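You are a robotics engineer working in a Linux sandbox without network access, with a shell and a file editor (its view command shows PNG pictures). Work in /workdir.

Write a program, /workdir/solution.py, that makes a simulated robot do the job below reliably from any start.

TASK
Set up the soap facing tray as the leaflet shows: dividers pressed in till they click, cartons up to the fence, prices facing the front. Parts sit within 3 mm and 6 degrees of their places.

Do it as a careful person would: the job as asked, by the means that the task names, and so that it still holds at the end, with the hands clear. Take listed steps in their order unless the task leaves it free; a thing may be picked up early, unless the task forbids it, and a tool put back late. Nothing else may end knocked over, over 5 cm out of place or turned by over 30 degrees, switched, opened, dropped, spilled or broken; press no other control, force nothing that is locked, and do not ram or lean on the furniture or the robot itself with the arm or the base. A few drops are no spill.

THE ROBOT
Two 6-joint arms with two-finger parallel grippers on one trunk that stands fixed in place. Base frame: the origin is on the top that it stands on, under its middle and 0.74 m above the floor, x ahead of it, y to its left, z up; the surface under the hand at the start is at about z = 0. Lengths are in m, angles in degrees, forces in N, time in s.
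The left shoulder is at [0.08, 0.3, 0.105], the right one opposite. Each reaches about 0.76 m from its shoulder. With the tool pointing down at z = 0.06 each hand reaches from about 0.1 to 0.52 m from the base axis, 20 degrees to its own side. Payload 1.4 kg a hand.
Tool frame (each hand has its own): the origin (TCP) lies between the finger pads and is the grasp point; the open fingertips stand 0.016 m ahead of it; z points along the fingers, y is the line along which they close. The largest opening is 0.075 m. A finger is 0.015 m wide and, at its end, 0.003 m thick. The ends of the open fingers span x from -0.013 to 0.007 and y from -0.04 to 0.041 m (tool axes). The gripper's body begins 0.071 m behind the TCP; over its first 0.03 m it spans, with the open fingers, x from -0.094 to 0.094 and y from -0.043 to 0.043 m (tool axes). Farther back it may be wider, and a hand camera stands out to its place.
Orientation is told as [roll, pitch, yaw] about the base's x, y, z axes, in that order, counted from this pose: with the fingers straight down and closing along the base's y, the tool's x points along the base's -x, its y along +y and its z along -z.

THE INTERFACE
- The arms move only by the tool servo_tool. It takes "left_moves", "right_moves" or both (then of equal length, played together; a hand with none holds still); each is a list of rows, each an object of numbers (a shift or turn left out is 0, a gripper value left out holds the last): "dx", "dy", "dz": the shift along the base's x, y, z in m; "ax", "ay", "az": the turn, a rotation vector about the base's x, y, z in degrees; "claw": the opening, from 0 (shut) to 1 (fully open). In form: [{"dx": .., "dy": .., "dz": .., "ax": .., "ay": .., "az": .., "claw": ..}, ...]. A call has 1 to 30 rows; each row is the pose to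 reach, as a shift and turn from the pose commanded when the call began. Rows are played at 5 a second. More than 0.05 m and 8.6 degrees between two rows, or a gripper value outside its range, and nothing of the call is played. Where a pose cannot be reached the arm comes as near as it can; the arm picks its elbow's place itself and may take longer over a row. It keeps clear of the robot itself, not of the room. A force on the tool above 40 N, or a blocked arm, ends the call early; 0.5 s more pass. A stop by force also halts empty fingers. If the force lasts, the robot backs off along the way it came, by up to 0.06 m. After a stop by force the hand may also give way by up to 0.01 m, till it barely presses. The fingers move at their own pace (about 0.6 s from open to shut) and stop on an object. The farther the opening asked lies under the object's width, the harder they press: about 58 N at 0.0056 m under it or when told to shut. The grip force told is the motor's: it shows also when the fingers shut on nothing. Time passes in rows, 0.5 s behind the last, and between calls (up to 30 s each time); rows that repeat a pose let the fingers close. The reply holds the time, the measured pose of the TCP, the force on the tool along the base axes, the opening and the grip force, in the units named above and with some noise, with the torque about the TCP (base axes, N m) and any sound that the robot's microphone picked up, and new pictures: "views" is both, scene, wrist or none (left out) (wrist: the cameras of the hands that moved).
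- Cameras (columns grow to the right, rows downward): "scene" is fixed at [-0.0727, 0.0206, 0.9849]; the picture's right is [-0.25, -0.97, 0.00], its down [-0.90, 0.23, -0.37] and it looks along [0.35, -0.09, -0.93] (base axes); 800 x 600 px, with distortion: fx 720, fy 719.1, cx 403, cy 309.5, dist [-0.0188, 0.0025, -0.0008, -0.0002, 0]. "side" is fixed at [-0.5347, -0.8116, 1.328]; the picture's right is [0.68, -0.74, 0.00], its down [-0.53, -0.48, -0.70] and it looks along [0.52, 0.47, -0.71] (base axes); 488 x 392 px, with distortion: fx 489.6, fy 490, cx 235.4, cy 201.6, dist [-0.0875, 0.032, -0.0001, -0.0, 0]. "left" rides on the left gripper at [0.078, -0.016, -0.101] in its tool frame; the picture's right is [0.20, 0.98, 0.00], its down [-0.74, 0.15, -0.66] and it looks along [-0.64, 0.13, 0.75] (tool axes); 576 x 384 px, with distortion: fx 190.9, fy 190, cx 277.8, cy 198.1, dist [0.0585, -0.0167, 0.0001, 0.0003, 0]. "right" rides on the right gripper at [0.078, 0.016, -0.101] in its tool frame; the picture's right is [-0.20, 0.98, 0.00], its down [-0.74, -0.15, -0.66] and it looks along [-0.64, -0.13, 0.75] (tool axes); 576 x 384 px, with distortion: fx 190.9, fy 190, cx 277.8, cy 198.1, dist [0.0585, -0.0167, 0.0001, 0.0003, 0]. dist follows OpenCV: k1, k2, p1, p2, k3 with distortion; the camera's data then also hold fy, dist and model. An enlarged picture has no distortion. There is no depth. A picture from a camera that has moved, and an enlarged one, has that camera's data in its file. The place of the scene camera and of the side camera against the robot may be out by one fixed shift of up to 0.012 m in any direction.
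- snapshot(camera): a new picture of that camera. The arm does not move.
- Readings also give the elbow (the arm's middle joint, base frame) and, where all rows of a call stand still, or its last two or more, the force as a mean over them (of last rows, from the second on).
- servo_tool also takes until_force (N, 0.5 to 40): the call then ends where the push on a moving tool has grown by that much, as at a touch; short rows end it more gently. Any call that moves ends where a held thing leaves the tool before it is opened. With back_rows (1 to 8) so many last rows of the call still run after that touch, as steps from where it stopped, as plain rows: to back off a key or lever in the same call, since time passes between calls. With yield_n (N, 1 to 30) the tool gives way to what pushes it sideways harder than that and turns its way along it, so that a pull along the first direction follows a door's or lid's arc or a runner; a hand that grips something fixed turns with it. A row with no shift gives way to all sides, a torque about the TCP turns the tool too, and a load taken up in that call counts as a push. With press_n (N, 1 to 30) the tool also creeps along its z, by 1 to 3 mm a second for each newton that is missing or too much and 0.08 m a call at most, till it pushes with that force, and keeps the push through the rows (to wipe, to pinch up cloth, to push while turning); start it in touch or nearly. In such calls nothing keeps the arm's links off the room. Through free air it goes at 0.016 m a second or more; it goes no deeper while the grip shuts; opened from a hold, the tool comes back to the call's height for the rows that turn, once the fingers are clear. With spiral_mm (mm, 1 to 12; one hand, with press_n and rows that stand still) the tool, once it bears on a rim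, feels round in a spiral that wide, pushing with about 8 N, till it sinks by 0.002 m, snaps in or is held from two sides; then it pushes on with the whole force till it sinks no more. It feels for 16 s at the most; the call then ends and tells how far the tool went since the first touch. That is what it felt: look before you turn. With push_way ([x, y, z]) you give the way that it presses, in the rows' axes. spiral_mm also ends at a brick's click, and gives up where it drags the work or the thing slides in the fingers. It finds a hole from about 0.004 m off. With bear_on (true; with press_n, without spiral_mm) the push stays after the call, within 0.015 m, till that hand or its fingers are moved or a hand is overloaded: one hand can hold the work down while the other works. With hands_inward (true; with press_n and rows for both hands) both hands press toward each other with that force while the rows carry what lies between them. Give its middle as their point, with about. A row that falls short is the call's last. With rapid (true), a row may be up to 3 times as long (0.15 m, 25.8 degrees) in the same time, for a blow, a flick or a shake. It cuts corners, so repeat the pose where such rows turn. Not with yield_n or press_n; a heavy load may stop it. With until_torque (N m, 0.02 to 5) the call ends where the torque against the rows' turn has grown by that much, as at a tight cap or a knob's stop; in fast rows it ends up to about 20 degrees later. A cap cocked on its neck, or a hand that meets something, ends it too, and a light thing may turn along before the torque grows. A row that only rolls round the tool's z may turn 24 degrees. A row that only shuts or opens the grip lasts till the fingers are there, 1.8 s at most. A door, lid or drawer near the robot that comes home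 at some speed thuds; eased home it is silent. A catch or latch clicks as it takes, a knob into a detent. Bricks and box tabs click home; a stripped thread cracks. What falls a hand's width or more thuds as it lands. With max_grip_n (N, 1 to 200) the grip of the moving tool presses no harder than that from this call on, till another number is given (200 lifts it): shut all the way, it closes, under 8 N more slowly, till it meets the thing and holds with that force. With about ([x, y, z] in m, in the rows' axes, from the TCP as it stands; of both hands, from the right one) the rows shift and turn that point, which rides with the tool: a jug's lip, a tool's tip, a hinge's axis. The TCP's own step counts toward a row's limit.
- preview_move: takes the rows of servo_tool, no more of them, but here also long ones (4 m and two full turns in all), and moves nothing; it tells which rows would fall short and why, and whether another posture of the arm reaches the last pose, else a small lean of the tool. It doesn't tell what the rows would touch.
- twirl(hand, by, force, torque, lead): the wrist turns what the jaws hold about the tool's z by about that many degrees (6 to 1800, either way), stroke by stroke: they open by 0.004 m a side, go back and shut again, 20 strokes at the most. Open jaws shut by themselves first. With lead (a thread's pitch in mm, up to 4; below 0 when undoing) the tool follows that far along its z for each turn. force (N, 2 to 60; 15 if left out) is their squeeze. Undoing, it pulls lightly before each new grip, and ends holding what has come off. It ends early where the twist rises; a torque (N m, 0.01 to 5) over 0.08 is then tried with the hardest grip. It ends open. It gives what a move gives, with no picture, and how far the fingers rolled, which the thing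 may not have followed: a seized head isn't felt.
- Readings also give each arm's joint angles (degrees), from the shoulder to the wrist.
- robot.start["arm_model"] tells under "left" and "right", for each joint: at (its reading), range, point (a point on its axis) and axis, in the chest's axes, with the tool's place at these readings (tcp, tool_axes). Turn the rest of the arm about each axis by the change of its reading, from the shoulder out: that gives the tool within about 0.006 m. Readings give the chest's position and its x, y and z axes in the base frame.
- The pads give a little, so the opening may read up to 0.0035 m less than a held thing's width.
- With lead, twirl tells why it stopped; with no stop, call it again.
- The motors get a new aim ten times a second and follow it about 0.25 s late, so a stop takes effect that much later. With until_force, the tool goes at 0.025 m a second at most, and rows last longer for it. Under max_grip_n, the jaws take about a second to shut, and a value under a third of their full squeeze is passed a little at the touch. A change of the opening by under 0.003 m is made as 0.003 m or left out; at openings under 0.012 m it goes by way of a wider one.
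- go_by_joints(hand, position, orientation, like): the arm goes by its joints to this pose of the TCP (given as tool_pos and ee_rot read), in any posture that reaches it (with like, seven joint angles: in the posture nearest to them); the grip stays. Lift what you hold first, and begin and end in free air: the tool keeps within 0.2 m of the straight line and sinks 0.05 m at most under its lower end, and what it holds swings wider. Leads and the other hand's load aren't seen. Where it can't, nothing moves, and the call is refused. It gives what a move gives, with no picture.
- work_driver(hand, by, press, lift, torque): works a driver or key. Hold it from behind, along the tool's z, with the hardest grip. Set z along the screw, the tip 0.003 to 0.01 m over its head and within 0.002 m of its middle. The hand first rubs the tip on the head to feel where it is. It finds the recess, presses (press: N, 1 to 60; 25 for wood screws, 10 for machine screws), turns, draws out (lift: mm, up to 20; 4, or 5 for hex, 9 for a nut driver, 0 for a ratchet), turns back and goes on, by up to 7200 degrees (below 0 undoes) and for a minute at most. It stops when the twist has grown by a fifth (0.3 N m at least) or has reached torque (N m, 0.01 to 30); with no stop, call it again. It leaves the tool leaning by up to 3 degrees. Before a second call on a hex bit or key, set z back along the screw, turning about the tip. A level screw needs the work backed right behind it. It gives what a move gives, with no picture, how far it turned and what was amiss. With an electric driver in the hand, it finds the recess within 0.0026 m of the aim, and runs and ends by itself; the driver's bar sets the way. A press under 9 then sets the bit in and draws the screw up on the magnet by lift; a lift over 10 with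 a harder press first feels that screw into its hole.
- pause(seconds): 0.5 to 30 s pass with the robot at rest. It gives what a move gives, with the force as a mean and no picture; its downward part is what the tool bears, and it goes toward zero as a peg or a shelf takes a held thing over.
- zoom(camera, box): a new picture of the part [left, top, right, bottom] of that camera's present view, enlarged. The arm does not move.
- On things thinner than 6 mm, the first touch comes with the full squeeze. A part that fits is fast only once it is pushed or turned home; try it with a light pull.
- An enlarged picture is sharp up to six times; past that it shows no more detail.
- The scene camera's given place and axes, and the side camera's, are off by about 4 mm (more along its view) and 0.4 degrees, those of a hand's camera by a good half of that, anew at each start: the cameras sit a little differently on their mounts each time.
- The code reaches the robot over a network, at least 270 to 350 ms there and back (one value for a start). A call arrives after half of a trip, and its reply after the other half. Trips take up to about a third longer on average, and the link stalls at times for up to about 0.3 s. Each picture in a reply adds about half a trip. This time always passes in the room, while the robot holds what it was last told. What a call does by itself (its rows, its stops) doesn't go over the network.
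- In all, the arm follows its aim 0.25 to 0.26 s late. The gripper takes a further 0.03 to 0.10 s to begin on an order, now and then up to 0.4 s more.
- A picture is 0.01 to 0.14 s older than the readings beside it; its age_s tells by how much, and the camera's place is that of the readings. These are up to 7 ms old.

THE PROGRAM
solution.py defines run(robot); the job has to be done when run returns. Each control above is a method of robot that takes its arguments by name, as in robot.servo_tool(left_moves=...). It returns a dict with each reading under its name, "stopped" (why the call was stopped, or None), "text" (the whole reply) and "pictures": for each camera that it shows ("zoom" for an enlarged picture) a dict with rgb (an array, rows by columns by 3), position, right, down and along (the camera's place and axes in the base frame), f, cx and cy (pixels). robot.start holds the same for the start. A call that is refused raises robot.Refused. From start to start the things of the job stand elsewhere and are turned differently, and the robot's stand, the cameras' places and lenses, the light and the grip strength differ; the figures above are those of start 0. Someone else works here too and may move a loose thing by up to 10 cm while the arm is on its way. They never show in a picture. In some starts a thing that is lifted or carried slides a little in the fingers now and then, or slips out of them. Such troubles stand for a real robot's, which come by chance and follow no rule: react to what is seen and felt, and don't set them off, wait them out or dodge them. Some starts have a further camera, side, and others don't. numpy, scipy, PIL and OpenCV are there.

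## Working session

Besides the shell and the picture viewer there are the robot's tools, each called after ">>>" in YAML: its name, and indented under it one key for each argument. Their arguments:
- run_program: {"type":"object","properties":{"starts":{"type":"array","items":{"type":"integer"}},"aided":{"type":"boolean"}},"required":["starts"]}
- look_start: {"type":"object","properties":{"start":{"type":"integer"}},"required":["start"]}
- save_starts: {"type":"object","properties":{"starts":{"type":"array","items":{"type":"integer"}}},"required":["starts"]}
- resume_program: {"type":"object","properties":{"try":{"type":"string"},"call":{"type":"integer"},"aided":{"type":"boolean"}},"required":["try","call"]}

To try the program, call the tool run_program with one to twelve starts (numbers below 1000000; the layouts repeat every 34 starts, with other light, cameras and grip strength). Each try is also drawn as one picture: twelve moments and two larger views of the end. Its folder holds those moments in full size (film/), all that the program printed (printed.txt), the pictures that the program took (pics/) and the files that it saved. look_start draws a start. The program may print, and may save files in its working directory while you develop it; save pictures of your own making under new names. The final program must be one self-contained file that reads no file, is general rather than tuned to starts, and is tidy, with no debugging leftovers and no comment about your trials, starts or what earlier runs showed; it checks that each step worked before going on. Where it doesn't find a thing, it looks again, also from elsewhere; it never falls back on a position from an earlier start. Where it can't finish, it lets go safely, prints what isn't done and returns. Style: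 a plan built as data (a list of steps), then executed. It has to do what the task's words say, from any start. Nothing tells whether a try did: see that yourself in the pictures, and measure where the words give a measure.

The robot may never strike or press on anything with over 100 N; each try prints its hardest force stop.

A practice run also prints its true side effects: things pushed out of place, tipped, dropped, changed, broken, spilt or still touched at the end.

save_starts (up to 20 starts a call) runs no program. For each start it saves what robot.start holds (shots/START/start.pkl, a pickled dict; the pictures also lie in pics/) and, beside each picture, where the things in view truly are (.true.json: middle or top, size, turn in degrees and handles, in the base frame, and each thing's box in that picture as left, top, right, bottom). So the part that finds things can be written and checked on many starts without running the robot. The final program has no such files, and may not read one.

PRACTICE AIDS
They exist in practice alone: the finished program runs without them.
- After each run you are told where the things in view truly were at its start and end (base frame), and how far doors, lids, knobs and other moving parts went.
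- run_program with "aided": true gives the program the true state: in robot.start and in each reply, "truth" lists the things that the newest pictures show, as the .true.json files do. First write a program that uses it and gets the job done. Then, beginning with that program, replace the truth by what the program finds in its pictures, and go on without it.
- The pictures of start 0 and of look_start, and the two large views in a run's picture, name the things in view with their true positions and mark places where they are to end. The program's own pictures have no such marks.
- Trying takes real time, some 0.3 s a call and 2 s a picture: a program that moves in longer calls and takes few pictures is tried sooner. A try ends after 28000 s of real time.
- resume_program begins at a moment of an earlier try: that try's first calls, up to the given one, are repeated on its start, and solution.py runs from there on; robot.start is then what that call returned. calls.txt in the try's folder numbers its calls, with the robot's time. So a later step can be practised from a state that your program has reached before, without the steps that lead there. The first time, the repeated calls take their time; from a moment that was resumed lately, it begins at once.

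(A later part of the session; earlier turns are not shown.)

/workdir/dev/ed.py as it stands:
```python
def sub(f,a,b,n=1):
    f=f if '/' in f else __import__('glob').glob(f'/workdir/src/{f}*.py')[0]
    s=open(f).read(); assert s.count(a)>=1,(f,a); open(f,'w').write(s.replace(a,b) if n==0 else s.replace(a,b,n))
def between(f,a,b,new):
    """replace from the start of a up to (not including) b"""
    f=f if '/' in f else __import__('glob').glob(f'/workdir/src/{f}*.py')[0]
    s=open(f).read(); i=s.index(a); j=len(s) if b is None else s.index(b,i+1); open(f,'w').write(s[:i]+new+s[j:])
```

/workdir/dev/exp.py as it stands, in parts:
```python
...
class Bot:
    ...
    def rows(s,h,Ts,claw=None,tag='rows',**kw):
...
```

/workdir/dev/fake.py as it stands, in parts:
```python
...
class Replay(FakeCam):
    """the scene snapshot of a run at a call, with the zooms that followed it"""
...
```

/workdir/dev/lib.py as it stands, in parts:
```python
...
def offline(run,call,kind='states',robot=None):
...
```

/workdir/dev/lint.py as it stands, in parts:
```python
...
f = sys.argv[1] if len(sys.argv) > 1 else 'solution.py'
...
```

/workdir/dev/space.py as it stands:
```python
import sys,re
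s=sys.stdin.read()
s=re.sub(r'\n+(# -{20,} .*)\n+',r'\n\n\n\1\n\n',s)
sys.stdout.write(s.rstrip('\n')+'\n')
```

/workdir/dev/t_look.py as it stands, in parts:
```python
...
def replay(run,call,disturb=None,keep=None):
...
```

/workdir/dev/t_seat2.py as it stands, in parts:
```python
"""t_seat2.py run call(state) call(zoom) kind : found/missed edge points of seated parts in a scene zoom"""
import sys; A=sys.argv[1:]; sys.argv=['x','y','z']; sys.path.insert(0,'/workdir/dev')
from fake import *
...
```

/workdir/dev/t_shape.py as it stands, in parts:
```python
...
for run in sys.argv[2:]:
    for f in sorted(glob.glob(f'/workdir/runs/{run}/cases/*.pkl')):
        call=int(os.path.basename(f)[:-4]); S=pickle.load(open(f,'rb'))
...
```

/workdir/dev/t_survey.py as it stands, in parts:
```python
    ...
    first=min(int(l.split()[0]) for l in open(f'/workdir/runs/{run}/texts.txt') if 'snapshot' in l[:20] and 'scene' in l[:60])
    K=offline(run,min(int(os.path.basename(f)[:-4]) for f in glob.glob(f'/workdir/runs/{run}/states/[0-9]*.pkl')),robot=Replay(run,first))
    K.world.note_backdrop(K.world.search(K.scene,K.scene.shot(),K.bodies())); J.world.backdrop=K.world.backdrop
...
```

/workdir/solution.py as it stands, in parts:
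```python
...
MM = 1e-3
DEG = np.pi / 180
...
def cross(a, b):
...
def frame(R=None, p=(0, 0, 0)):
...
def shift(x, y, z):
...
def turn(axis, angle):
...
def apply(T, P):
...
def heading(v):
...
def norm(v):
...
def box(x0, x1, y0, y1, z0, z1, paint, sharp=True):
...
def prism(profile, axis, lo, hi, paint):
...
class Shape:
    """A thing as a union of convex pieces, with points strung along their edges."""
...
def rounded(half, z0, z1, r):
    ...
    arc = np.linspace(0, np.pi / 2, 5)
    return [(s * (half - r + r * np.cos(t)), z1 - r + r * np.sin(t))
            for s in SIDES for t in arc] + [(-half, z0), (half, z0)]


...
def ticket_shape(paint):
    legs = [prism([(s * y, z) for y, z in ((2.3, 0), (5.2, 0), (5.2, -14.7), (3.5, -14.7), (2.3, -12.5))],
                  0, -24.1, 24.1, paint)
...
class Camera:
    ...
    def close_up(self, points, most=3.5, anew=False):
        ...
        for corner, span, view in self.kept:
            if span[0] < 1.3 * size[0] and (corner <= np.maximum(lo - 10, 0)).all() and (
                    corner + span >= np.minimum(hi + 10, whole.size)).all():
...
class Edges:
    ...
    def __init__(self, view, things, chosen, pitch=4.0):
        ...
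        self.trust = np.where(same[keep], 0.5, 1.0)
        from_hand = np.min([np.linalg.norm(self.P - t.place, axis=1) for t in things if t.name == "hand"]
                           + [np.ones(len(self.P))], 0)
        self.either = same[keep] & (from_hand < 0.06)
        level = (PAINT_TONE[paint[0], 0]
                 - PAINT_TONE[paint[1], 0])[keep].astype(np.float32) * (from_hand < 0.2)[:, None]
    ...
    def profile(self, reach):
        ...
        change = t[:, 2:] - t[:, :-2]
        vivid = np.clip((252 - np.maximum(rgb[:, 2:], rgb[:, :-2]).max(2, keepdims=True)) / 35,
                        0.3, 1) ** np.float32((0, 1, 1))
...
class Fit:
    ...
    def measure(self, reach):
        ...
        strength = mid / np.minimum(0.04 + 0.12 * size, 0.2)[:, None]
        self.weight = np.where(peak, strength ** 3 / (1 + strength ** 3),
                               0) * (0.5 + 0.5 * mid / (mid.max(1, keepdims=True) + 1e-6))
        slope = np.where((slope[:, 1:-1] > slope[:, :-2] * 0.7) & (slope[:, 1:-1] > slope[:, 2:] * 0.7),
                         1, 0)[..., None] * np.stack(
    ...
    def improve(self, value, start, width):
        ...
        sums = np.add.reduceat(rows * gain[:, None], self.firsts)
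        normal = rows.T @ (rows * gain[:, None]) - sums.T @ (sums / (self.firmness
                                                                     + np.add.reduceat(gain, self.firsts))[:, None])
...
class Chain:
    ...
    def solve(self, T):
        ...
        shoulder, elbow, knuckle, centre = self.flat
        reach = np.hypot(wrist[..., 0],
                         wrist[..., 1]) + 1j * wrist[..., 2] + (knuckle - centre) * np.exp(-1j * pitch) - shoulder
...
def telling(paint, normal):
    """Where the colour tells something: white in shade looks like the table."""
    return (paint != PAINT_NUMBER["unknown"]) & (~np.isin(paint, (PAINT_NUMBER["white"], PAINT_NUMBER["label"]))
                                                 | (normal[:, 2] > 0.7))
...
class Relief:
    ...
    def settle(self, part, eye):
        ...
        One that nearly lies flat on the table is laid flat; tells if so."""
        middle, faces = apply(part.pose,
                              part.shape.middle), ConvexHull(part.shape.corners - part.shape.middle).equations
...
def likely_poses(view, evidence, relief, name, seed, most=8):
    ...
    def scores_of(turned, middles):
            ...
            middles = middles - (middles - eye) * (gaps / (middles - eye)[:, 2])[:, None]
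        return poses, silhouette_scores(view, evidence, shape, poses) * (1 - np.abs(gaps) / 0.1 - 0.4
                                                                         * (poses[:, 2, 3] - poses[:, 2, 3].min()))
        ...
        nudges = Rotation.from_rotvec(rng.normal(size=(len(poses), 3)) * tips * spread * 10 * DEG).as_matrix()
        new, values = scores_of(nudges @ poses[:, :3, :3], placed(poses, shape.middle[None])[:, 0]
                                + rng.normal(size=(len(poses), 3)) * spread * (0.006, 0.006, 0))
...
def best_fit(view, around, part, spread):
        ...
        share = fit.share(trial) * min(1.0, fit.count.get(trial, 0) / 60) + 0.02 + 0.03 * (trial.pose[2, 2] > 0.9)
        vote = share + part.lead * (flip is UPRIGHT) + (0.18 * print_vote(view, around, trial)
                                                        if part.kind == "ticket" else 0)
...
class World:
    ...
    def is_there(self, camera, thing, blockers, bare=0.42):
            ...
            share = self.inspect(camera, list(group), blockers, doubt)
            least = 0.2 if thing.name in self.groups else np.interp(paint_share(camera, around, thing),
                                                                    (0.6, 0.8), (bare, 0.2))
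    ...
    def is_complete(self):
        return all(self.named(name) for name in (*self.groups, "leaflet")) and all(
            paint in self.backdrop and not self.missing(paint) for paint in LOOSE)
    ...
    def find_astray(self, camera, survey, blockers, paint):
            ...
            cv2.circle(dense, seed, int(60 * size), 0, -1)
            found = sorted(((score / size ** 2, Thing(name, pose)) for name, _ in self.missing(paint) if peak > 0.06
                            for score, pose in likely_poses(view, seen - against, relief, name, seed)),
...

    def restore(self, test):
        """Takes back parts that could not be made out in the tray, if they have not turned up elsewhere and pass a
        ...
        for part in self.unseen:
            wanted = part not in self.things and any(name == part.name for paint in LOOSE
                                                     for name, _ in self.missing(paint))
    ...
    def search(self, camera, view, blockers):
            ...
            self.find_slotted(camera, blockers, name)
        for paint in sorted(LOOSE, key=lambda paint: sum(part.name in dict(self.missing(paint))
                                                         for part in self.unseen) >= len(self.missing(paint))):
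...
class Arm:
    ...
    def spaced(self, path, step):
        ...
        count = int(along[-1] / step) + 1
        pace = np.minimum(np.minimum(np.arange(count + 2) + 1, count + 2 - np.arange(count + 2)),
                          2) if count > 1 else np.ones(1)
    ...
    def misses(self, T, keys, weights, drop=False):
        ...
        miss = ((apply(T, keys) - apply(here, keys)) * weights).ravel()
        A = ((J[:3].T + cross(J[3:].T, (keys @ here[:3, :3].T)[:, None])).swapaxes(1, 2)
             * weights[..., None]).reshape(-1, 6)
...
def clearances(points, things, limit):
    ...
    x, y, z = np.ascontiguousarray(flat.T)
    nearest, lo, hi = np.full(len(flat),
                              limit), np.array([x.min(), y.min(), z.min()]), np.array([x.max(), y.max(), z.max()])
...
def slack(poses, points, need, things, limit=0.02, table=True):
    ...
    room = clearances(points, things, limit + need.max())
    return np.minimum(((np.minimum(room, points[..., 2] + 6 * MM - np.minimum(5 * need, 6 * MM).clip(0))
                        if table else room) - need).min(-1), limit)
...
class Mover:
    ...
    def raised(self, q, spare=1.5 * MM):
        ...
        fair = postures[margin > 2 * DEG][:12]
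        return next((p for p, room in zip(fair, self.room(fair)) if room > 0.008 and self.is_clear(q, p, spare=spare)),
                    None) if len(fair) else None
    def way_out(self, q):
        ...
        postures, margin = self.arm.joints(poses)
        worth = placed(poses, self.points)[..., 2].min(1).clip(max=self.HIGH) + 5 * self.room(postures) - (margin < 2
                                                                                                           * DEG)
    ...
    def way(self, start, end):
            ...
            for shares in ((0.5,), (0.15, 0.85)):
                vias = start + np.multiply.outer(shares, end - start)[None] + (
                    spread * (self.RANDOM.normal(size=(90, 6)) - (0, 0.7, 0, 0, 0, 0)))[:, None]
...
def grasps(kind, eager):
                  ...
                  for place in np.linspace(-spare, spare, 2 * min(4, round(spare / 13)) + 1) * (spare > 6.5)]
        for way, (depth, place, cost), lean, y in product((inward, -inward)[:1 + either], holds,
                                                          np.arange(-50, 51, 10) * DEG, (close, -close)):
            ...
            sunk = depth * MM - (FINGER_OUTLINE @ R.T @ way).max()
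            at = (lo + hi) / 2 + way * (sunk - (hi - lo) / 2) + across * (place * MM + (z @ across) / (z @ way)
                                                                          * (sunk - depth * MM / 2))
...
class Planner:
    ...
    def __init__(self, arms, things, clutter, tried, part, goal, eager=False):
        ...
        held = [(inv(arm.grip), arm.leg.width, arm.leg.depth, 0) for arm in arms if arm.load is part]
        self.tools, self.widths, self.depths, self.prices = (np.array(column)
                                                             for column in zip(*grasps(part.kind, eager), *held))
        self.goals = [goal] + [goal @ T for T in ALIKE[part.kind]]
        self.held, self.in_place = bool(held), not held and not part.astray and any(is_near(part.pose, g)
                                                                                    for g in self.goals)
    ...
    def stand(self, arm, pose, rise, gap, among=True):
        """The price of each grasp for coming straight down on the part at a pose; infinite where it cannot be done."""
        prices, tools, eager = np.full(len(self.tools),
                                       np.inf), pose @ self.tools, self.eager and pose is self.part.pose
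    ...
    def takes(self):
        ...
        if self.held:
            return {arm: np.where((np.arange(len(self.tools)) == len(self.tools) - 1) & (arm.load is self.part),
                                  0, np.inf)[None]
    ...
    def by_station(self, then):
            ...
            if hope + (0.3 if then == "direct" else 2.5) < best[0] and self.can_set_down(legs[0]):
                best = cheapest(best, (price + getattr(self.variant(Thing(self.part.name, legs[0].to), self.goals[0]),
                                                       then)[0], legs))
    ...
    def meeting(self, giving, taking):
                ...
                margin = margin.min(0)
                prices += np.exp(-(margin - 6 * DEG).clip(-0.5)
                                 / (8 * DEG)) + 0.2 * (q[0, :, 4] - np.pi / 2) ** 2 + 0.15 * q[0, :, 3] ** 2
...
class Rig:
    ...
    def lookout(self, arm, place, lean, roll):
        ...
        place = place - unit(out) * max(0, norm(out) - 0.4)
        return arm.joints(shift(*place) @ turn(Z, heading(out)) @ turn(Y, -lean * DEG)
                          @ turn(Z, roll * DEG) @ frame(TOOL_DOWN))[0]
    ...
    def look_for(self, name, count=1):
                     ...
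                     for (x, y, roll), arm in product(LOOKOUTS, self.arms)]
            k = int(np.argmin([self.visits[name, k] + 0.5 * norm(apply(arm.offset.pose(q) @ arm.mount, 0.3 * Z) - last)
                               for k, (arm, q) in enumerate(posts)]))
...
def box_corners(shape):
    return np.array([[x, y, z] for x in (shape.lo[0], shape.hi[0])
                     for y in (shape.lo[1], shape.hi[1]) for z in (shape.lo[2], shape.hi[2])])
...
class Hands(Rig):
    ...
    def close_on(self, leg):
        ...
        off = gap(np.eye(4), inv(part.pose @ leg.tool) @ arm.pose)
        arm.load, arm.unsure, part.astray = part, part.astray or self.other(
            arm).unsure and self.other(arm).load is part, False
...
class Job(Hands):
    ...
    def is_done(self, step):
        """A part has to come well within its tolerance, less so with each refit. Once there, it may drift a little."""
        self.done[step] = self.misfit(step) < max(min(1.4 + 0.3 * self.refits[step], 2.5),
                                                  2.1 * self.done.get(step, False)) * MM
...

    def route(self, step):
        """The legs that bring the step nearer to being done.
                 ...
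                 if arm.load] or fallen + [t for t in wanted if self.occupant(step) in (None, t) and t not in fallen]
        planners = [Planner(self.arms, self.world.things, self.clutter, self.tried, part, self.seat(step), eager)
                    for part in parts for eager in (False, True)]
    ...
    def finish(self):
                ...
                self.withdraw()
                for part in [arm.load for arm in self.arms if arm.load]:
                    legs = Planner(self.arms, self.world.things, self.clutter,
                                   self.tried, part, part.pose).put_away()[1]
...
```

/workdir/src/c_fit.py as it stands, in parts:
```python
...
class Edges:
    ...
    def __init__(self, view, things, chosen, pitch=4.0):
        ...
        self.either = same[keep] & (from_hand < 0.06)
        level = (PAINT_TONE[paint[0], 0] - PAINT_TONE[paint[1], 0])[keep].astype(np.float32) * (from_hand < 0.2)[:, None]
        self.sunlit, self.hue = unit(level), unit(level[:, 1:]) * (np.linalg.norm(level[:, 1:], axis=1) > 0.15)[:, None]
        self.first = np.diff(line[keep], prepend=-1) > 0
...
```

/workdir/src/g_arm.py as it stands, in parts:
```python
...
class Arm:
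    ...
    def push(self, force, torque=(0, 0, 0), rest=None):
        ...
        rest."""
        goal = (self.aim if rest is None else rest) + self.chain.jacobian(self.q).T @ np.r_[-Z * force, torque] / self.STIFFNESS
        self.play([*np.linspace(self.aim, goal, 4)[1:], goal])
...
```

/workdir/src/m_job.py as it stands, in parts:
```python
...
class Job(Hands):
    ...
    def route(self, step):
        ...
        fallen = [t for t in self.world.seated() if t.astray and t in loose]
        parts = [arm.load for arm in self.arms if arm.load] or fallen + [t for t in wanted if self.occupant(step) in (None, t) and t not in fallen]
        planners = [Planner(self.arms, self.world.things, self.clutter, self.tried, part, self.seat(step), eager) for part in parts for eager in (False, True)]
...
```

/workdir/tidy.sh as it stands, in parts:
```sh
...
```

```bash
cd /workdir && export OMP_NUM_THREADS=1 && cat > /tmp/refac.py <<'EOF'
import sys; sys.path.insert(0,'/workdir/dev')
from ed import *
import glob
def line(f,start,new,count=1):
    """replace the (unique) line that begins with `start` (and count-1 following) by new lines, at the same indent"""
    p=glob.glob(f'/workdir/src/{f}*.py')[0]; L=open(p).read().split('\n')
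    k=[i for i,l in enumerate(L) if l.strip().startswith(start)]; assert len(k)==1,(start,k)
    ind=L[k[0]][:len(L[k[0]])-len(L[k[0]].lstrip())]
    L[k[0]:k[0]+count]=[ind+n for n in new.split('\n')]; open(p,'w').write('\n'.join(L))
line('b_','return [(s * (half - r','''corners = [(s * (half - r + r * np.cos(t)), z1 - r + r * np.sin(t)) for s in SIDES for t in arc]
return corners + [(-half, z0), (half, z0)]''')
line('b_','legs = [prism(','''section = ((2.3, 0), (5.2, 0), (5.2, -14.7), (3.5, -14.7), (2.3, -12.5))
legs = [prism([(s * y, z) for y, z in section], 0, -24.1, 24.1, paint) for s in SIDES]
label = box(-20.25, 20.25, -5.4, -5.2, -10.2, 9, "label")
return Shape([box(-24.1, 24.1, -5.2, 5.2, 0, 14.85, paint), label] + legs)''',3)
line('c_','if span[0] < 1.3','''shows_all = (corner <= np.maximum(lo - 10, 0)) & (corner + span >= np.minimum(hi + 10, whole.size))
if span[0] < 1.3 * size[0] and shows_all.all():''')
line('c_','from_hand = np.min(','''hands = [t.place for t in things if t.name == "hand"]
from_hand = np.min([np.linalg.norm(self.P - place, axis=1) for place in hands] + [np.ones(len(self.P))], 0)''')
line('c_','level = (PAINT_TONE','''level = (PAINT_TONE[paint[0], 0] - PAINT_TONE[paint[1], 0])[keep].astype(np.float32)
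level = level * (from_hand < 0.2)[:, None]''')
line('c_','vivid = np.clip(','''brightest = np.maximum(rgb[:, 2:], rgb[:, :-2]).max(2, keepdims=True)
vivid = np.clip((252 - brightest) / 35, 0.3, 1) ** np.float32((0, 1, 1))''')
line('c_','self.weight = np.where(peak','''standing = 0.5 + 0.5 * mid / (mid.max(1, keepdims=True) + 1e-6)
self.weight = np.where(peak, strength ** 3 / (1 + strength ** 3), 0) * standing''')
line('c_','slope = np.where((slope','''steep = (slope[:, 1:-1] > slope[:, :-2] * 0.7) & (slope[:, 1:-1] > slope[:, 2:] * 0.7)
slope = np.where(steep, 1, 0)[..., None] * np.stack([slope[:, :-2], slope[:, 1:-1], slope[:, 2:]], -1)''',2)
line('c_','normal = rows.T @','''shared = sums / (self.firmness + np.add.reduceat(gain, self.firsts))[:, None]
normal = rows.T @ (rows * gain[:, None]) - sums.T @ shared''')
line('d_','reach = np.hypot(','''target = np.hypot(wrist[..., 0], wrist[..., 1]) + 1j * wrist[..., 2]
reach = target + (knuckle - centre) * np.exp(-1j * pitch) - shoulder''')
line('e_','return (paint != PAINT_NUMBER["unknown"]) & (~np','''white = np.isin(paint, (PAINT_NUMBER["white"], PAINT_NUMBER["label"]))
return (paint != PAINT_NUMBER["unknown"]) & (~white | (normal[:, 2] > 0.7))''')
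line('e_','middle, faces = apply(','''middle = apply(part.pose, part.shape.middle)
faces = ConvexHull(part.shape.corners - part.shape.middle).equations''')
line('e_','return poses, silhouette_scores(','''likeliness = 1 - np.abs(gaps) / 0.1 - 0.4 * (poses[:, 2, 3] - poses[:, 2, 3].min())
return poses, silhouette_scores(view, evidence, shape, poses) * likeliness''')
line('e_','new, values = scores_of(','''steps = rng.normal(size=(len(poses), 3)) * spread * (0.006, 0.006, 0)
new, values = scores_of(nudges @ poses[:, :3, :3], placed(poses, shape.middle[None])[:, 0] + steps)''')
line('f_','vote = share + part.lead','''printed = 0.18 * print_vote(view, around, trial) if part.kind == "ticket" else 0
vote = share + part.lead * (flip is UPRIGHT) + printed''')
line('f_','least = 0.2 if thing.name','''painted = 1 if thing.name in self.groups else paint_share(camera, around, thing)
least = np.interp(painted, (0.6, 0.8), (bare, 0.2))''')
line('f_','return all(self.named(name) for name in (*self','''has_parts = all(paint in self.backdrop and not self.missing(paint) for paint in LOOSE)
return has_parts and all(self.named(name) for name in (*self.groups, "leaflet"))''')
line('f_','found = sorted(((score / size','''found = [(score / size ** 2, Thing(name, pose)) for name, _ in self.missing(paint) if peak > 0.06
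         for score, pose in likely_poses(view, seen - against, relief, name, seed)]
found.sort(key=lambda f: -f[0])''',2)
line('f_','wanted = part not in self.things and any(','''missing = [name for paint in LOOSE for name, _ in self.missing(paint)]
wanted = part not in self.things and part.name in missing''')
line('f_','for paint in sorted(LOOSE, key=lambda paint: sum(','''for paint in sorted(LOOSE, key=self.may_be_in_tray):''')
sub('f_','''    def restore(self, test):''','''    def may_be_in_tray(self, paint):
        """Whether the missing parts of this paint may just be those that could not be made out in the tray."""
        missing = dict(self.missing(paint))
        return sum(part.name in missing for part in self.unseen) >= len(missing)

    def restore(self, test):''')
line('g_','pace = np.minimum(','''rising = np.arange(count + 2) + 1
pace = np.minimum(np.minimum(rising, rising[::-1]), 2) if count > 1 else np.ones(1)''')
line('g_','A = ((J[:3].T','''speeds = J[:3].T + cross(J[3:].T, (keys @ here[:3, :3].T)[:, None])
A = (speeds.swapaxes(1, 2) * weights[..., None]).reshape(-1, 6)''')
line('g_','goal = (self.aim if rest is None','''strain = self.chain.jacobian(self.q).T @ np.r_[-Z * force, torque] / self.STIFFNESS
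goal = (self.aim if rest is None else rest) + strain''')
line('h_','nearest, lo, hi = np.full(','''lo, hi = np.array([x.min(), y.min(), z.min()]), np.array([x.max(), y.max(), z.max()])
nearest = np.full(len(flat), limit)''')
line('h_','return np.minimum(((np.minimum(room','''if table:
    room = np.minimum(room, points[..., 2] + 6 * MM - np.minimum(5 * need, 6 * MM).clip(0))
return np.minimum((room - need).min(-1), limit)''')
line('h_','return next((p for p, room in zip(fair','''roomy = fair[self.room(fair) > 0.008] if len(fair) else ()
return next((p for p in roomy if self.is_clear(q, p, spare=spare)), None)''')
line('h_','worth = placed(poses, self.points)','''lowest = placed(poses, self.points)[..., 2].min(1).clip(max=self.HIGH)
worth = lowest + 5 * self.room(postures) - (margin < 2 * DEG)''')
line('h_','vias = start + np.multiply.outer','''detours = spread * (self.RANDOM.normal(size=(90, 6)) - (0, 0.7, 0, 0, 0, 0))
vias = start + np.multiply.outer(shares, end - start)[None] + detours[:, None]''')
line('i_','for way, (depth, place, cost), lean, y in product(','''ways, leans = (inward, -inward)[:1 + either], np.arange(-50, 51, 10) * DEG
for way, (depth, place, cost), lean, y in product(ways, holds, leans, (close, -close)):''')
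line('i_','at = (lo + hi) / 2 + way','''aside = place * MM + (z @ across) / (z @ way) * (sunk - depth * MM / 2)
at = (lo + hi) / 2 + way * (sunk - (hi - lo) / 2) + across * aside''')
line('i_','self.tools, self.widths, self.depths, self.prices =','''self.tools, self.widths, self.depths, self.prices = map(np.array, zip(*grasps(part.kind, eager), *held))''')
line('i_','self.held, self.in_place =','''self.held = bool(held)
self.in_place = not held and not part.astray and any(is_near(part.pose, g) for g in self.goals)''')
line('i_','prices, tools, eager = np.full','''prices, tools = np.full(len(self.tools), np.inf), pose @ self.tools
eager = self.eager and pose is self.part.pose''')
line('i_','return {arm: np.where((np.arange(len(self.tools))','''prices = np.where(np.arange(len(self.tools)) == len(self.tools) - 1, 0, np.inf)[None]
return {arm: prices + (0 if arm.load is self.part else np.inf) for arm in self.arms}''',2)
line('i_','best = cheapest(best, (price + getattr(','''onward = self.variant(Thing(self.part.name, legs[0].to), self.goals[0])
best = cheapest(best, (price + getattr(onward, then)[0], legs))''')
line('i_','prices += np.exp(-(margin - 6','''cramped = np.exp(-(margin - 6 * DEG).clip(-0.5) / (8 * DEG))
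prices += cramped + 0.2 * (q[0, :, 4] - np.pi / 2) ** 2 + 0.15 * q[0, :, 3] ** 2''')
line('k_','return arm.joints(shift(*place) @ turn(Z, heading','''turned = turn(Z, heading(out)) @ turn(Y, -lean * DEG) @ turn(Z, roll * DEG) @ frame(TOOL_DOWN)
return arm.joints(shift(*place) @ turned)[0]''')
line('k_','k = int(np.argmin([self.visits','''sights = [apply(arm.offset.pose(q) @ arm.mount, 0.3 * Z) for arm, q in posts]
k = int(np.argmin([self.visits[name, k] + 0.5 * norm(sight - last) for k, sight in enumerate(sights)]))''')
line('l_','return np.array([[x, y, z] for x in (shape.lo[0]','''return np.array(list(product(*zip(shape.lo, shape.hi))))''')
line('l_','arm.load, arm.unsure, part.astray = part,','''arm.unsure = part.astray or self.other(arm).unsure and self.other(arm).load is part
arm.load, part.astray = part, False''')
line('m_','self.done[step] = self.misfit(step) <','''limit = max(min(1.4 + 0.3 * self.refits[step], 2.5), 2.1 * self.done.get(step, False)) * MM
self.done[step] = self.misfit(step) < limit''')
line('m_','parts = [arm.load for arm in self.arms if arm.load] or fallen','''fitting = [t for t in wanted if self.occupant(step) in (None, t) and t not in fallen]
parts = self.loads() or fallen + fitting''')
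line('m_','planners = [Planner(self.arms','''planners = [self.planner(part, self.seat(step), eager) for part in parts for eager in (False, True)]''')
sub('m_','for part in [arm.load for arm in self.arms if arm.load]:','for part in self.loads():')
line('m_','legs = Planner(self.arms, self.world.things','''_, legs = self.planner(part, part.pose).put_away()''')
sub('m_','''    def route(self, step):''','''    def loads(self):
        return [arm.load for arm in self.arms if arm.load]

    def planner(self, part, goal, eager=False):
        return Planner(self.arms, self.world.things, self.clutter, self.tried, part, goal, eager)

    def route(self, step):''')
EOF
cp -r src /tmp/src_before_refac; python /tmp/refac.py && diff -r /tmp/src_before_refac src | grep -E '^[<>]' | cut -c1-175 | grep '^<' | wc -l; ./tidy.sh; python dev/lint.py | grep -vE '^unused (local|parameter)'; grep -n "likeliness\|standing =\|steps = rng" -B3 -A3 solution.py | head -70
```

```text
50
unused globals ['carton_shape', 'run', 'ticket_shape']
attribute/method clashes {'hidden': ['Planner'], 'height': ['Hands'], 'weight': ['Offset'], 'bend': ['Offset'], 'leg': ['Planner'], 'aim': ['Hands'], 'doubt': ['Fit'], 'call': ['Rig'], 'lead': ['Arm'], 'view': ['Camera'], 'value': ['Fit'], 'pose': ['Chain', 'Offset', 'Arm'], 'corners': ['Thing'], 'locate': ['Arm']}
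unused methods []
stored, never read []
defined twice []
582-        mid = match[:, 1:-1]
583-        peak = (mid >= match[:, :-2]) & (mid > match[:, 2:])
584-        strength = mid / np.minimum(0.04 + 0.12 * size, 0.2)[:, None]
585:        standing = 0.5 + 0.5 * mid / (mid.max(1, keepdims=True) + 1e-6)
586-        self.weight = np.where(peak, strength ** 3 / (1 + strength ** 3), 0) * standing
587-        steep = (slope[:, 1:-1] > slope[:, :-2] * 0.7) & (slope[:, 1:-1] > slope[:, 2:] * 0.7)
588-        slope = np.where(steep, 1, 0)[..., None] * np.stack([slope[:, :-2], slope[:, 1:-1], slope[:, 2:]], -1)
--
997-            poses[:, :3, 3] = middles - turned @ shape.middle
998-            gaps = relief.gaps(placed(poses, skin_points))
999-            middles = middles - (middles - eye) * (gaps / (middles - eye)[:, 2])[:, None]
1000:        likeliness = 1 - np.abs(gaps) / 0.1 - 0.4 * (poses[:, 2, 3] - poses[:, 2, 3].min())
1001:        return poses, silhouette_scores(view, evidence, shape, poses) * likeliness
1002-
1003-    level = [(turn(Z, yaw) @ side)[:3, :3] for side in SIX_SIDES for yaw in np.arange(0, 360, 10) * DEG]
1004-    turned = np.concatenate([level, Rotation.from_quat(rng.normal(size=(1200, 4))).as_matrix()])
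--
1008-    tips = np.r_[np.tile((0, 0, 1), (24, 1)), np.ones((40, 3))]
1009-    for spread in np.repeat((1, 0.7, 0.45, 0.25), 14):
1010-        nudges = Rotation.from_rotvec(rng.normal(size=(len(poses), 3)) * tips * spread * 10 * DEG).as_matrix()
1011:        steps = rng.normal(size=(len(poses), 3)) * spread * (0.006, 0.006, 0)
1012-        new, values = scores_of(nudges @ poses[:, :3, :3], placed(poses, shape.middle[None])[:, 0] + steps)
1013-        poses, scores = np.where((values > scores)[:, None, None], new, poses), np.maximum(values, scores)
1014-    chosen = []
--
1034-                                   cv2.MORPH_OPEN, np.ones((7, 7), np.uint8))
1035-            odd = cv2.morphologyEx(odd, cv2.MORPH_CLOSE, np.ones((9, 9), np.uint8))
1036-            cells = np.indices(self.height.shape).transpose(1, 2, 0) * self.CELL + self.corner
1037:            standing = np.ones(self.height.shape, bool)
1038-            for z in np.arange(0.005, self.TALLEST, 0.01):
1039-                uv = view.project(np.dstack([cells, np.full(self.height.shape, z)]))[0]
1040-                u, v = np.clip(np.rint(uv).astype(int), 0, view.size - 1).transpose(2, 0, 1)
```

```bash
cd /workdir && cat dev/lib.py; cat dev/t_plan.py; cat dev/t_look.py | head -40; ls runs/031_start77 runs/031_start77/pics | head -30; df -h /workdir | tail -1
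```

```text
import glob,sys,time,pickle,json
sys.path.insert(0,'/workdir/dev')
SCORES=[]
def trace(*a):
    if len(sys.argv)==2: print(*a)
for _f in sorted(glob.glob('/workdir/src/*.py')): exec(compile(open(_f).read(),_f,'exec'))
from mont import mont
from truth import truth,start
def overlay(view,things,chosen=None,scale=1,gamma=1.0,im=None,col=(0,255,0)):
    if im is None:
        im=(255*(view.rgb[...,::-1]/255.)**gamma).astype(np.uint8)
        im=cv2.resize(im,None,fx=scale,fy=scale,interpolation=cv2.INTER_CUBIC)
    e=Edges(view,things,chosen or things,pitch=2)
    for u in e.uv:
        x,y=np.rint((u+.5)*scale-.5).astype(int); im[y:y+1+(scale>1),x:x+1+(scale>1)]=col
    return im
def true_things(T):
    out=[]
    for t in T:
        n=t['name']; c=t['centre']; P=shift(*c)@turn(Z,t['yaw']*DEG)
        if 'base' in n: out.append(Thing('tray',shift(c[0],c[1],0)@turn(Z,t['yaw']*DEG)))
        elif 'ticket' in n: out.append(Thing(n.split()[0]+' ticket',P@turn(X,-t['tilt']*DEG)))
        elif 'carton' in n: out.append(Thing(n.split()[0]+' carton',P))
        else: out.append(Thing(n.split()[-1],P))
    return out
def logcall(*a): pass
def loglook(*a): pass
def save_case(*a): pass
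def offline(run,call,kind='states',robot=None):
    g={}; src=open('/workdir/dev/head.py').read(); exec(src[src.index('_ARMKEYS='):src.index('def seat_error')],globals()); globals().update(_pk=pickle,_N=[0],_OFF=[1])
    return load_state(robot,run,call,kind)
np.set_printoptions(linewidth=200,suppress=True,precision=2)
def seat_error(*a): return ''
import os
def picture_of(run,call):
    d=f'/workdir/runs/{run}'; calls=[int(l.split()[0]) for l in open(d+'/texts.txt') if l.split()[1] in('zoom','snapshot')]
    files=sorted((f for f in glob.glob(d+'/pics/*.json') if not os.path.basename(f).startswith('000')),key=lambda f:int(os.path.basename(f).split('_')[0]))
    f=files[calls.index(call)]; P=json.load(open(f)); P['rgb']=cv2.imread(f[:-4]+'png')[...,::-1].copy(); return P
from lib import *
import os
def park(a): return a.chain.solve(shift(.06,.3*a.sign,0)@turn(Z,105*DEG*a.sign)@frame(rot(Y*-30*DEG)@TOOL_DOWN,[.25,0,.25]))
def load(s):
    L,cl=pickle.load(open(f'/workdir/parked/w{s}.pkl','rb')); things=[Thing(n,p) for n,p in L]; C=Clutter()
    if cl: C.__dict__.update(cl)
    arms=[Arm(None,start(s),h) for h in('left','right')]; rng=np.random.default_rng(int(os.environ.get('SEED',0))*100+s)
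    for a in arms:
        a.q=park(a)
        if 'SEED' in os.environ: a.offset.state[:10]=rng.normal(size=10)*Offset.SPREAD[:10]
    return things,C,arms
if __name__=='__main__':
  for s in map(int,sys.argv[1:]):
    things,C,arms=load(s); tray=[t for t in things if t.name=='tray'][0]; done=[]; msg=''; t0=time.time(); seat=lambda at:tray.pose@shift(*np.array(at)*MM)
    for stage in PLAN:
      for name,at in sorted(stage,key=lambda st:-np.mean([norm(t.place-seat(st[1])[:3,3]) for t in things if t.name==st[0]]) if len({x[0] for x in stage})==1 else 0):
        goal=seat(at); msg+=' '+name.split()[-1][0]+':'
        for k in range(5):
            free=[t for t in things if t.name==name and t not in done]; loose=[t for t in things if t.kind in HOLDS and t not in done]
            for P in sorted((Planner(arms,things,C,[],p,goal) for p in free),key=lambda P:(P.direct[0],norm(P.part.place-goal[:3,3]))):
                price,legs=P.route(loose)
                if legs: break
            if not legs: msg+='FAIL'; part=P.part; break
            part=legs[0].part
            msg+=('('+part.kind+')')*(part is not P.part)+''.join(l.arm.side[0].upper() for l in legs)+f'{price:.1f}'*int(price>3)
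            for l in legs: trace(name,l.arm.side,'w',l.width,'gap',l.gap,'rise',l.rise_in,l.rise_out,'tool z',np.round(l.tool[:3,2],2),'at',np.round(l.tool[:3,3]*1000),'to',np.round(l.to[:3,3],3),np.round((l.to@l.tool)[:3,2],2))
            part.pose=legs[-1].to
            if legs[-1].is_last: break
            msg+='>'+(legs[-1].holder.name+'>' if legs[-1].holder else '')
        part.pose=goal; done.append(part)
    print(s,f'{time.time()-t0:.0f}s',msg,flush=True)
"""replays looks: t_look.py 'run call call ...' -> v/a.png with found (green) and missed (red) edge points"""
from fake import *
import lib
def replay(run,call,disturb=None,keep=None):
    J=offline(run,call,'cases',robot=Replay); arm=J.arms[J.S['arm']]
    arm.offset.expect(arm.q); V=View(picture_of(run,call)); V.pose=arm.locate(V); arm.camera.close_up=lambda *a,**k: V
    target=None if J.S['target'] is None else J.world.things[J.S['target']]
    if disturb: disturb(J,arm,target); V.pose=arm.locate(V)
    got={}
    def loglook(rig,arm,view,things,fit,seen): got.update(view=view,things=things,fit=fit,seen=seen)
    lib.loglook=loglook; Rig.look.__globals__['loglook']=loglook
    J.look(arm,target,J.S['doubt'],J.S['zoom']); return J,arm,target,got
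if __name__=='__main__':
    run,*calls=sys.argv[1].split(); ims=[]
    for c in calls:
        J,arm,target,g=replay(run,int(c)); fit=g['fit']; e=fit.edges[0]; im=cv2.resize(g['view'].rgb[...,::-1],None,fx=1.3,fy=1.3)
        for u,n in zip(e.uv,fit.near): cv2.circle(im,tuple(np.rint(u*1.3).astype(int).tolist()),1,(0,255,0) if n>.2 else (0,0,255),-1)
        ims.append(im); print(c,g['seen'],' '.join(f'{t.kind[:3]}:{fit.share(t):.2f}' for t in fit.chosen))
    mont(ims,'/workdir/v/a.png',2)
runs/031_start77:
calls.txt
cases
film
film.png
looks
pics
printed.txt
solution.py
states
texts.txt
trace.txt

runs/031_start77/pics:
000_left.json
000_left.png
000_right.json
000_right.png
000_scene.json
000_scene.png
000_side.json
000_side.png
002_zoom.json
002_zoom.png
006_zoom.json
006_zoom.png
009_scene.json
009_scene.png
010_zoom.json
010_zoom.png
/dev/vda        252G   17G   65G  21% /
```

```bash
cd /workdir && export OMP_NUM_THREADS=1 && sed -i "s#glob.glob('/workdir/src/\*.py')#glob.glob(__import__('os').environ.get('SRC','/workdir/src')+'/*.py')#" dev/lib.py && cat dev/fake.py | head -40 && cat > dev/t_same.py <<'EOF'
from t_look import *
import t_plan
run='031_start77'
calls=sorted(int(os.path.basename(f)[:-4]) for f in glob.glob(f'/workdir/runs/{run}/cases/*.pkl'))[3::12]
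for c in calls:
    J,arm,target,g=replay(run,c); print(c,g['seen'],np.round(arm.pose[:3,3]*1e3,3).tolist(),np.round(arm.grip[:3,3]*1e3,3).tolist())
for c in sorted(int(os.path.basename(f)[:-4]) for f in glob.glob(f'/workdir/runs/{run}/states/[0-9]*.pkl'))[::2]:
    J=offline(run,c,robot=Replay); J.call=None
    step=J.next_step()
    legs=J.route(step); print(c,step,[(l.arm.side,np.round(l.tool[:3,3]*1e3,2).tolist(),np.round(l.to[:3,3]*1e3,2).tolist()) for l in legs])
    a=legs[0].arm; print(np.round(a.spaced([a.q+0.3],0.03).sum(),5), np.round(a.misses(moved(a.pose,(0.001,0,0.002)),PINCH,np.ones_like(PINCH),True)[1].sum(),6), np.round(J.lookout(a,np.array([.3,.1,.2]),18,20),4).tolist())
    print(np.round(J.mover(a).way(a.q,J.lookout(a,np.array([.3,.1,.2]),18,20)),4).tolist())
EOF
cd dev; (SRC=/tmp/src_before_refac python t_same.py a b > /tmp/o1.txt 2>&1; python t_same.py a b > /tmp/o2.txt 2>&1; diff /tmp/o1.txt /tmp/o2.txt && echo SAME; wc -l /tmp/o1.txt; tail -5 /tmp/o2.txt | cut -c1-200)
```

```text
"""Offline stand-in for the scene camera, from the saved tiles."""
from lib import *
def dec(p): return {**p,'rgb':cv2.imdecode(p['rgb'],1)}
class FakeCam:
    def __init__(s,n):
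        D=s.D=pickle.load(open(f'/workdir/parked/{n}.pkl','rb')); s.scene=dec(D['scene']); s.zooms=0
        s.start={**D['start'],'pictures':{c:dec(p) for c,p in D['start']['pictures'].items()}}
        v=View(s.scene); s.k=k=3.2; s.big=cv2.resize(v.rgb,None,fx=k,fy=k,interpolation=cv2.INTER_CUBIC); s.f=v.f*k; s.c=(v.c+.5)*k-.5
        for p in D['tiles']:
            t=View(dec(p)); r=s.f/t.f; M=np.array([[r,0,s.c[0]-r*t.c[0]],[0,r,s.c[1]-r*t.c[1]]])
            w=cv2.warpAffine(t.rgb,M,s.big.shape[1::-1],flags=cv2.INTER_CUBIC); m=np.zeros(t.rgb.shape[:2],np.uint8); m[20:-20,20:-20]=1
            m=cv2.warpAffine(m,M,s.big.shape[1::-1],flags=cv2.INTER_NEAREST)>0; s.big[m]=w[m]
    def snapshot(s,camera): return {'pictures':{'scene':s.scene},'stopped':None}
    def zoom(s,camera,box):
        s.zooms+=1; l,t,r,b=box; z=800/(r-l); p={k:v for k,v in s.scene.items() if k not in('dist','fy')}
        p['f']=s.scene['f']*z; p['cx']=(s.scene['cx']+.5-l)*z-.5; p['cy']=(s.scene['cy']+.5-t)*z-.5; q=p['f']/s.f
        p['rgb']=cv2.warpAffine(s.big,np.array([[q,0,p['cx']-q*s.c[0]],[0,q,p['cy']-q*s.c[1]]]),(800,int((b-t)*z)),flags=cv2.INTER_CUBIC)
        return {'pictures':{'zoom':p},'stopped':None}
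class Replay(FakeCam):
    """the scene snapshot of a run at a call, with the zooms that followed it"""
    class Refused(Exception): pass
    def __init__(s,run,call):
        L={int(l.split()[0]):l for l in open(f'/workdir/runs/{run}/texts.txt')}
        call=min(k for k in L if k>=call and 'snapshot' in L[k][:20]); s.scene=picture_of(run,call); s.zooms=0
        v=View(s.scene); s.k=k=3.5; s.big=cv2.resize(v.rgb,None,fx=k,fy=k,interpolation=cv2.INTER_CUBIC); s.f=v.f*k; s.c=(v.c+.5)*k-.5
        while ' zoom ' in L.get(call+1,'') and 'scene' in L[call+1][:60]:
            call+=1; t=View(picture_of(run,call)); r=s.f/t.f; M=np.array([[r,0,s.c[0]-r*t.c[0]],[0,r,s.c[1]-r*t.c[1]]])
            w=cv2.warpAffine(t.rgb,M,s.big.shape[1::-1],flags=cv2.INTER_CUBIC); m=np.zeros(t.rgb.shape[:2],np.uint8); m[10:-10,10:-10]=1
            m=cv2.warpAffine(m,M,s.big.shape[1::-1],flags=cv2.INTER_NEAREST)>0; s.big[m]=w[m]
    def snapshot(s,camera): return {**FakeCam.snapshot(s,camera),'text':''}
    def zoom(s,camera,box): return {**FakeCam.zoom(s,camera,box),'text':''}
SAME
50 /tmp/o1.txt
33.36208 1.927063 [1.086, 0.4213, 0.9933, 1.3644, 1.5842, -0.3381]
[[1.086, 0.4213, 0.9933, 1.3644, 1.5842, -0.3381]]
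879 ('sled', (70, -21, 37)) [('right', [2.15, 54.5, 21.92], [359.53, -84.44, 37.0])]
33.04384 1.911259 [1.086, 0.4221, 0.992, 1.3656, 1.5865, -0.3374]
[[1.086, 0.4221, 0.992, 1.3656, 1.5865, -0.3374]]
```

```bash
cd /workdir/dev && export OMP_NUM_THREADS=1 && cat > t_same2.py <<'EOF'
from fake import *
for run,c,at,drop in (('031_start77',615,624,'green carton'),('031_start74',321,326,'pink ticket')):
    c=max(k for k in (int(os.path.basename(f)[:-4]) for f in glob.glob(f'/workdir/runs/{run}/states/[0-9]*.pkl')) if k<=c)
    J=offline(run,c,robot=Replay(run,at))
    for t in J.world.named(drop)+J.world.named('sled')[:1]: J.world.forget(t)
    J.survey()
    for t in J.world.things: print(t.name,t.astray,np.round(t.place*1e3,2).tolist())
    print(J.clutter.height.sum())
EOF
SRC=/tmp/src_before_refac python t_same2.py a b > /tmp/o1.txt 2>&1; python t_same2.py a b > /tmp/o2.txt 2>&1; diff /tmp/o1.txt /tmp/o2.txt && echo SAME; wc -l /tmp/o1.txt; tail -5 /tmp/o2.txt | cut -c1-200; cd ..; ./tidy.sh; head -20 solution.py; awk 'length>120' solution.py | wc -l; wc -l solution.py
```

```text
SAME
45 /tmp/o1.txt
yellow carton False [451.36, -177.85, 36.0]
yellow ticket False [191.69, 210.63, 5.2]
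sled True [359.27, 115.93, 38.27]
fence True [327.77, 123.09, 45.25]
245.45
"""Sets up the soap facing tray as its leaflet shows.

PLAN lists the parts with their places on the tray, in the leaflet's order. For each of them the program finds the part
by fitting its shape to the camera pictures, plans a grasp and a route (with a hand-over or a rest if one hand cannot do
it), brings it in under the hand's camera, and checks the outcome with the scene camera before it goes on.
"""
from collections import Counter, namedtuple
from functools import cached_property, lru_cache
from itertools import combinations, product

import cv2
import numpy as np
from scipy.spatial import ConvexHull
from scipy.spatial.transform import Rotation

MM = 1e-3
DEG = np.pi / 180
X, Y, Z = np.eye(3)


0
3035 solution.py
```

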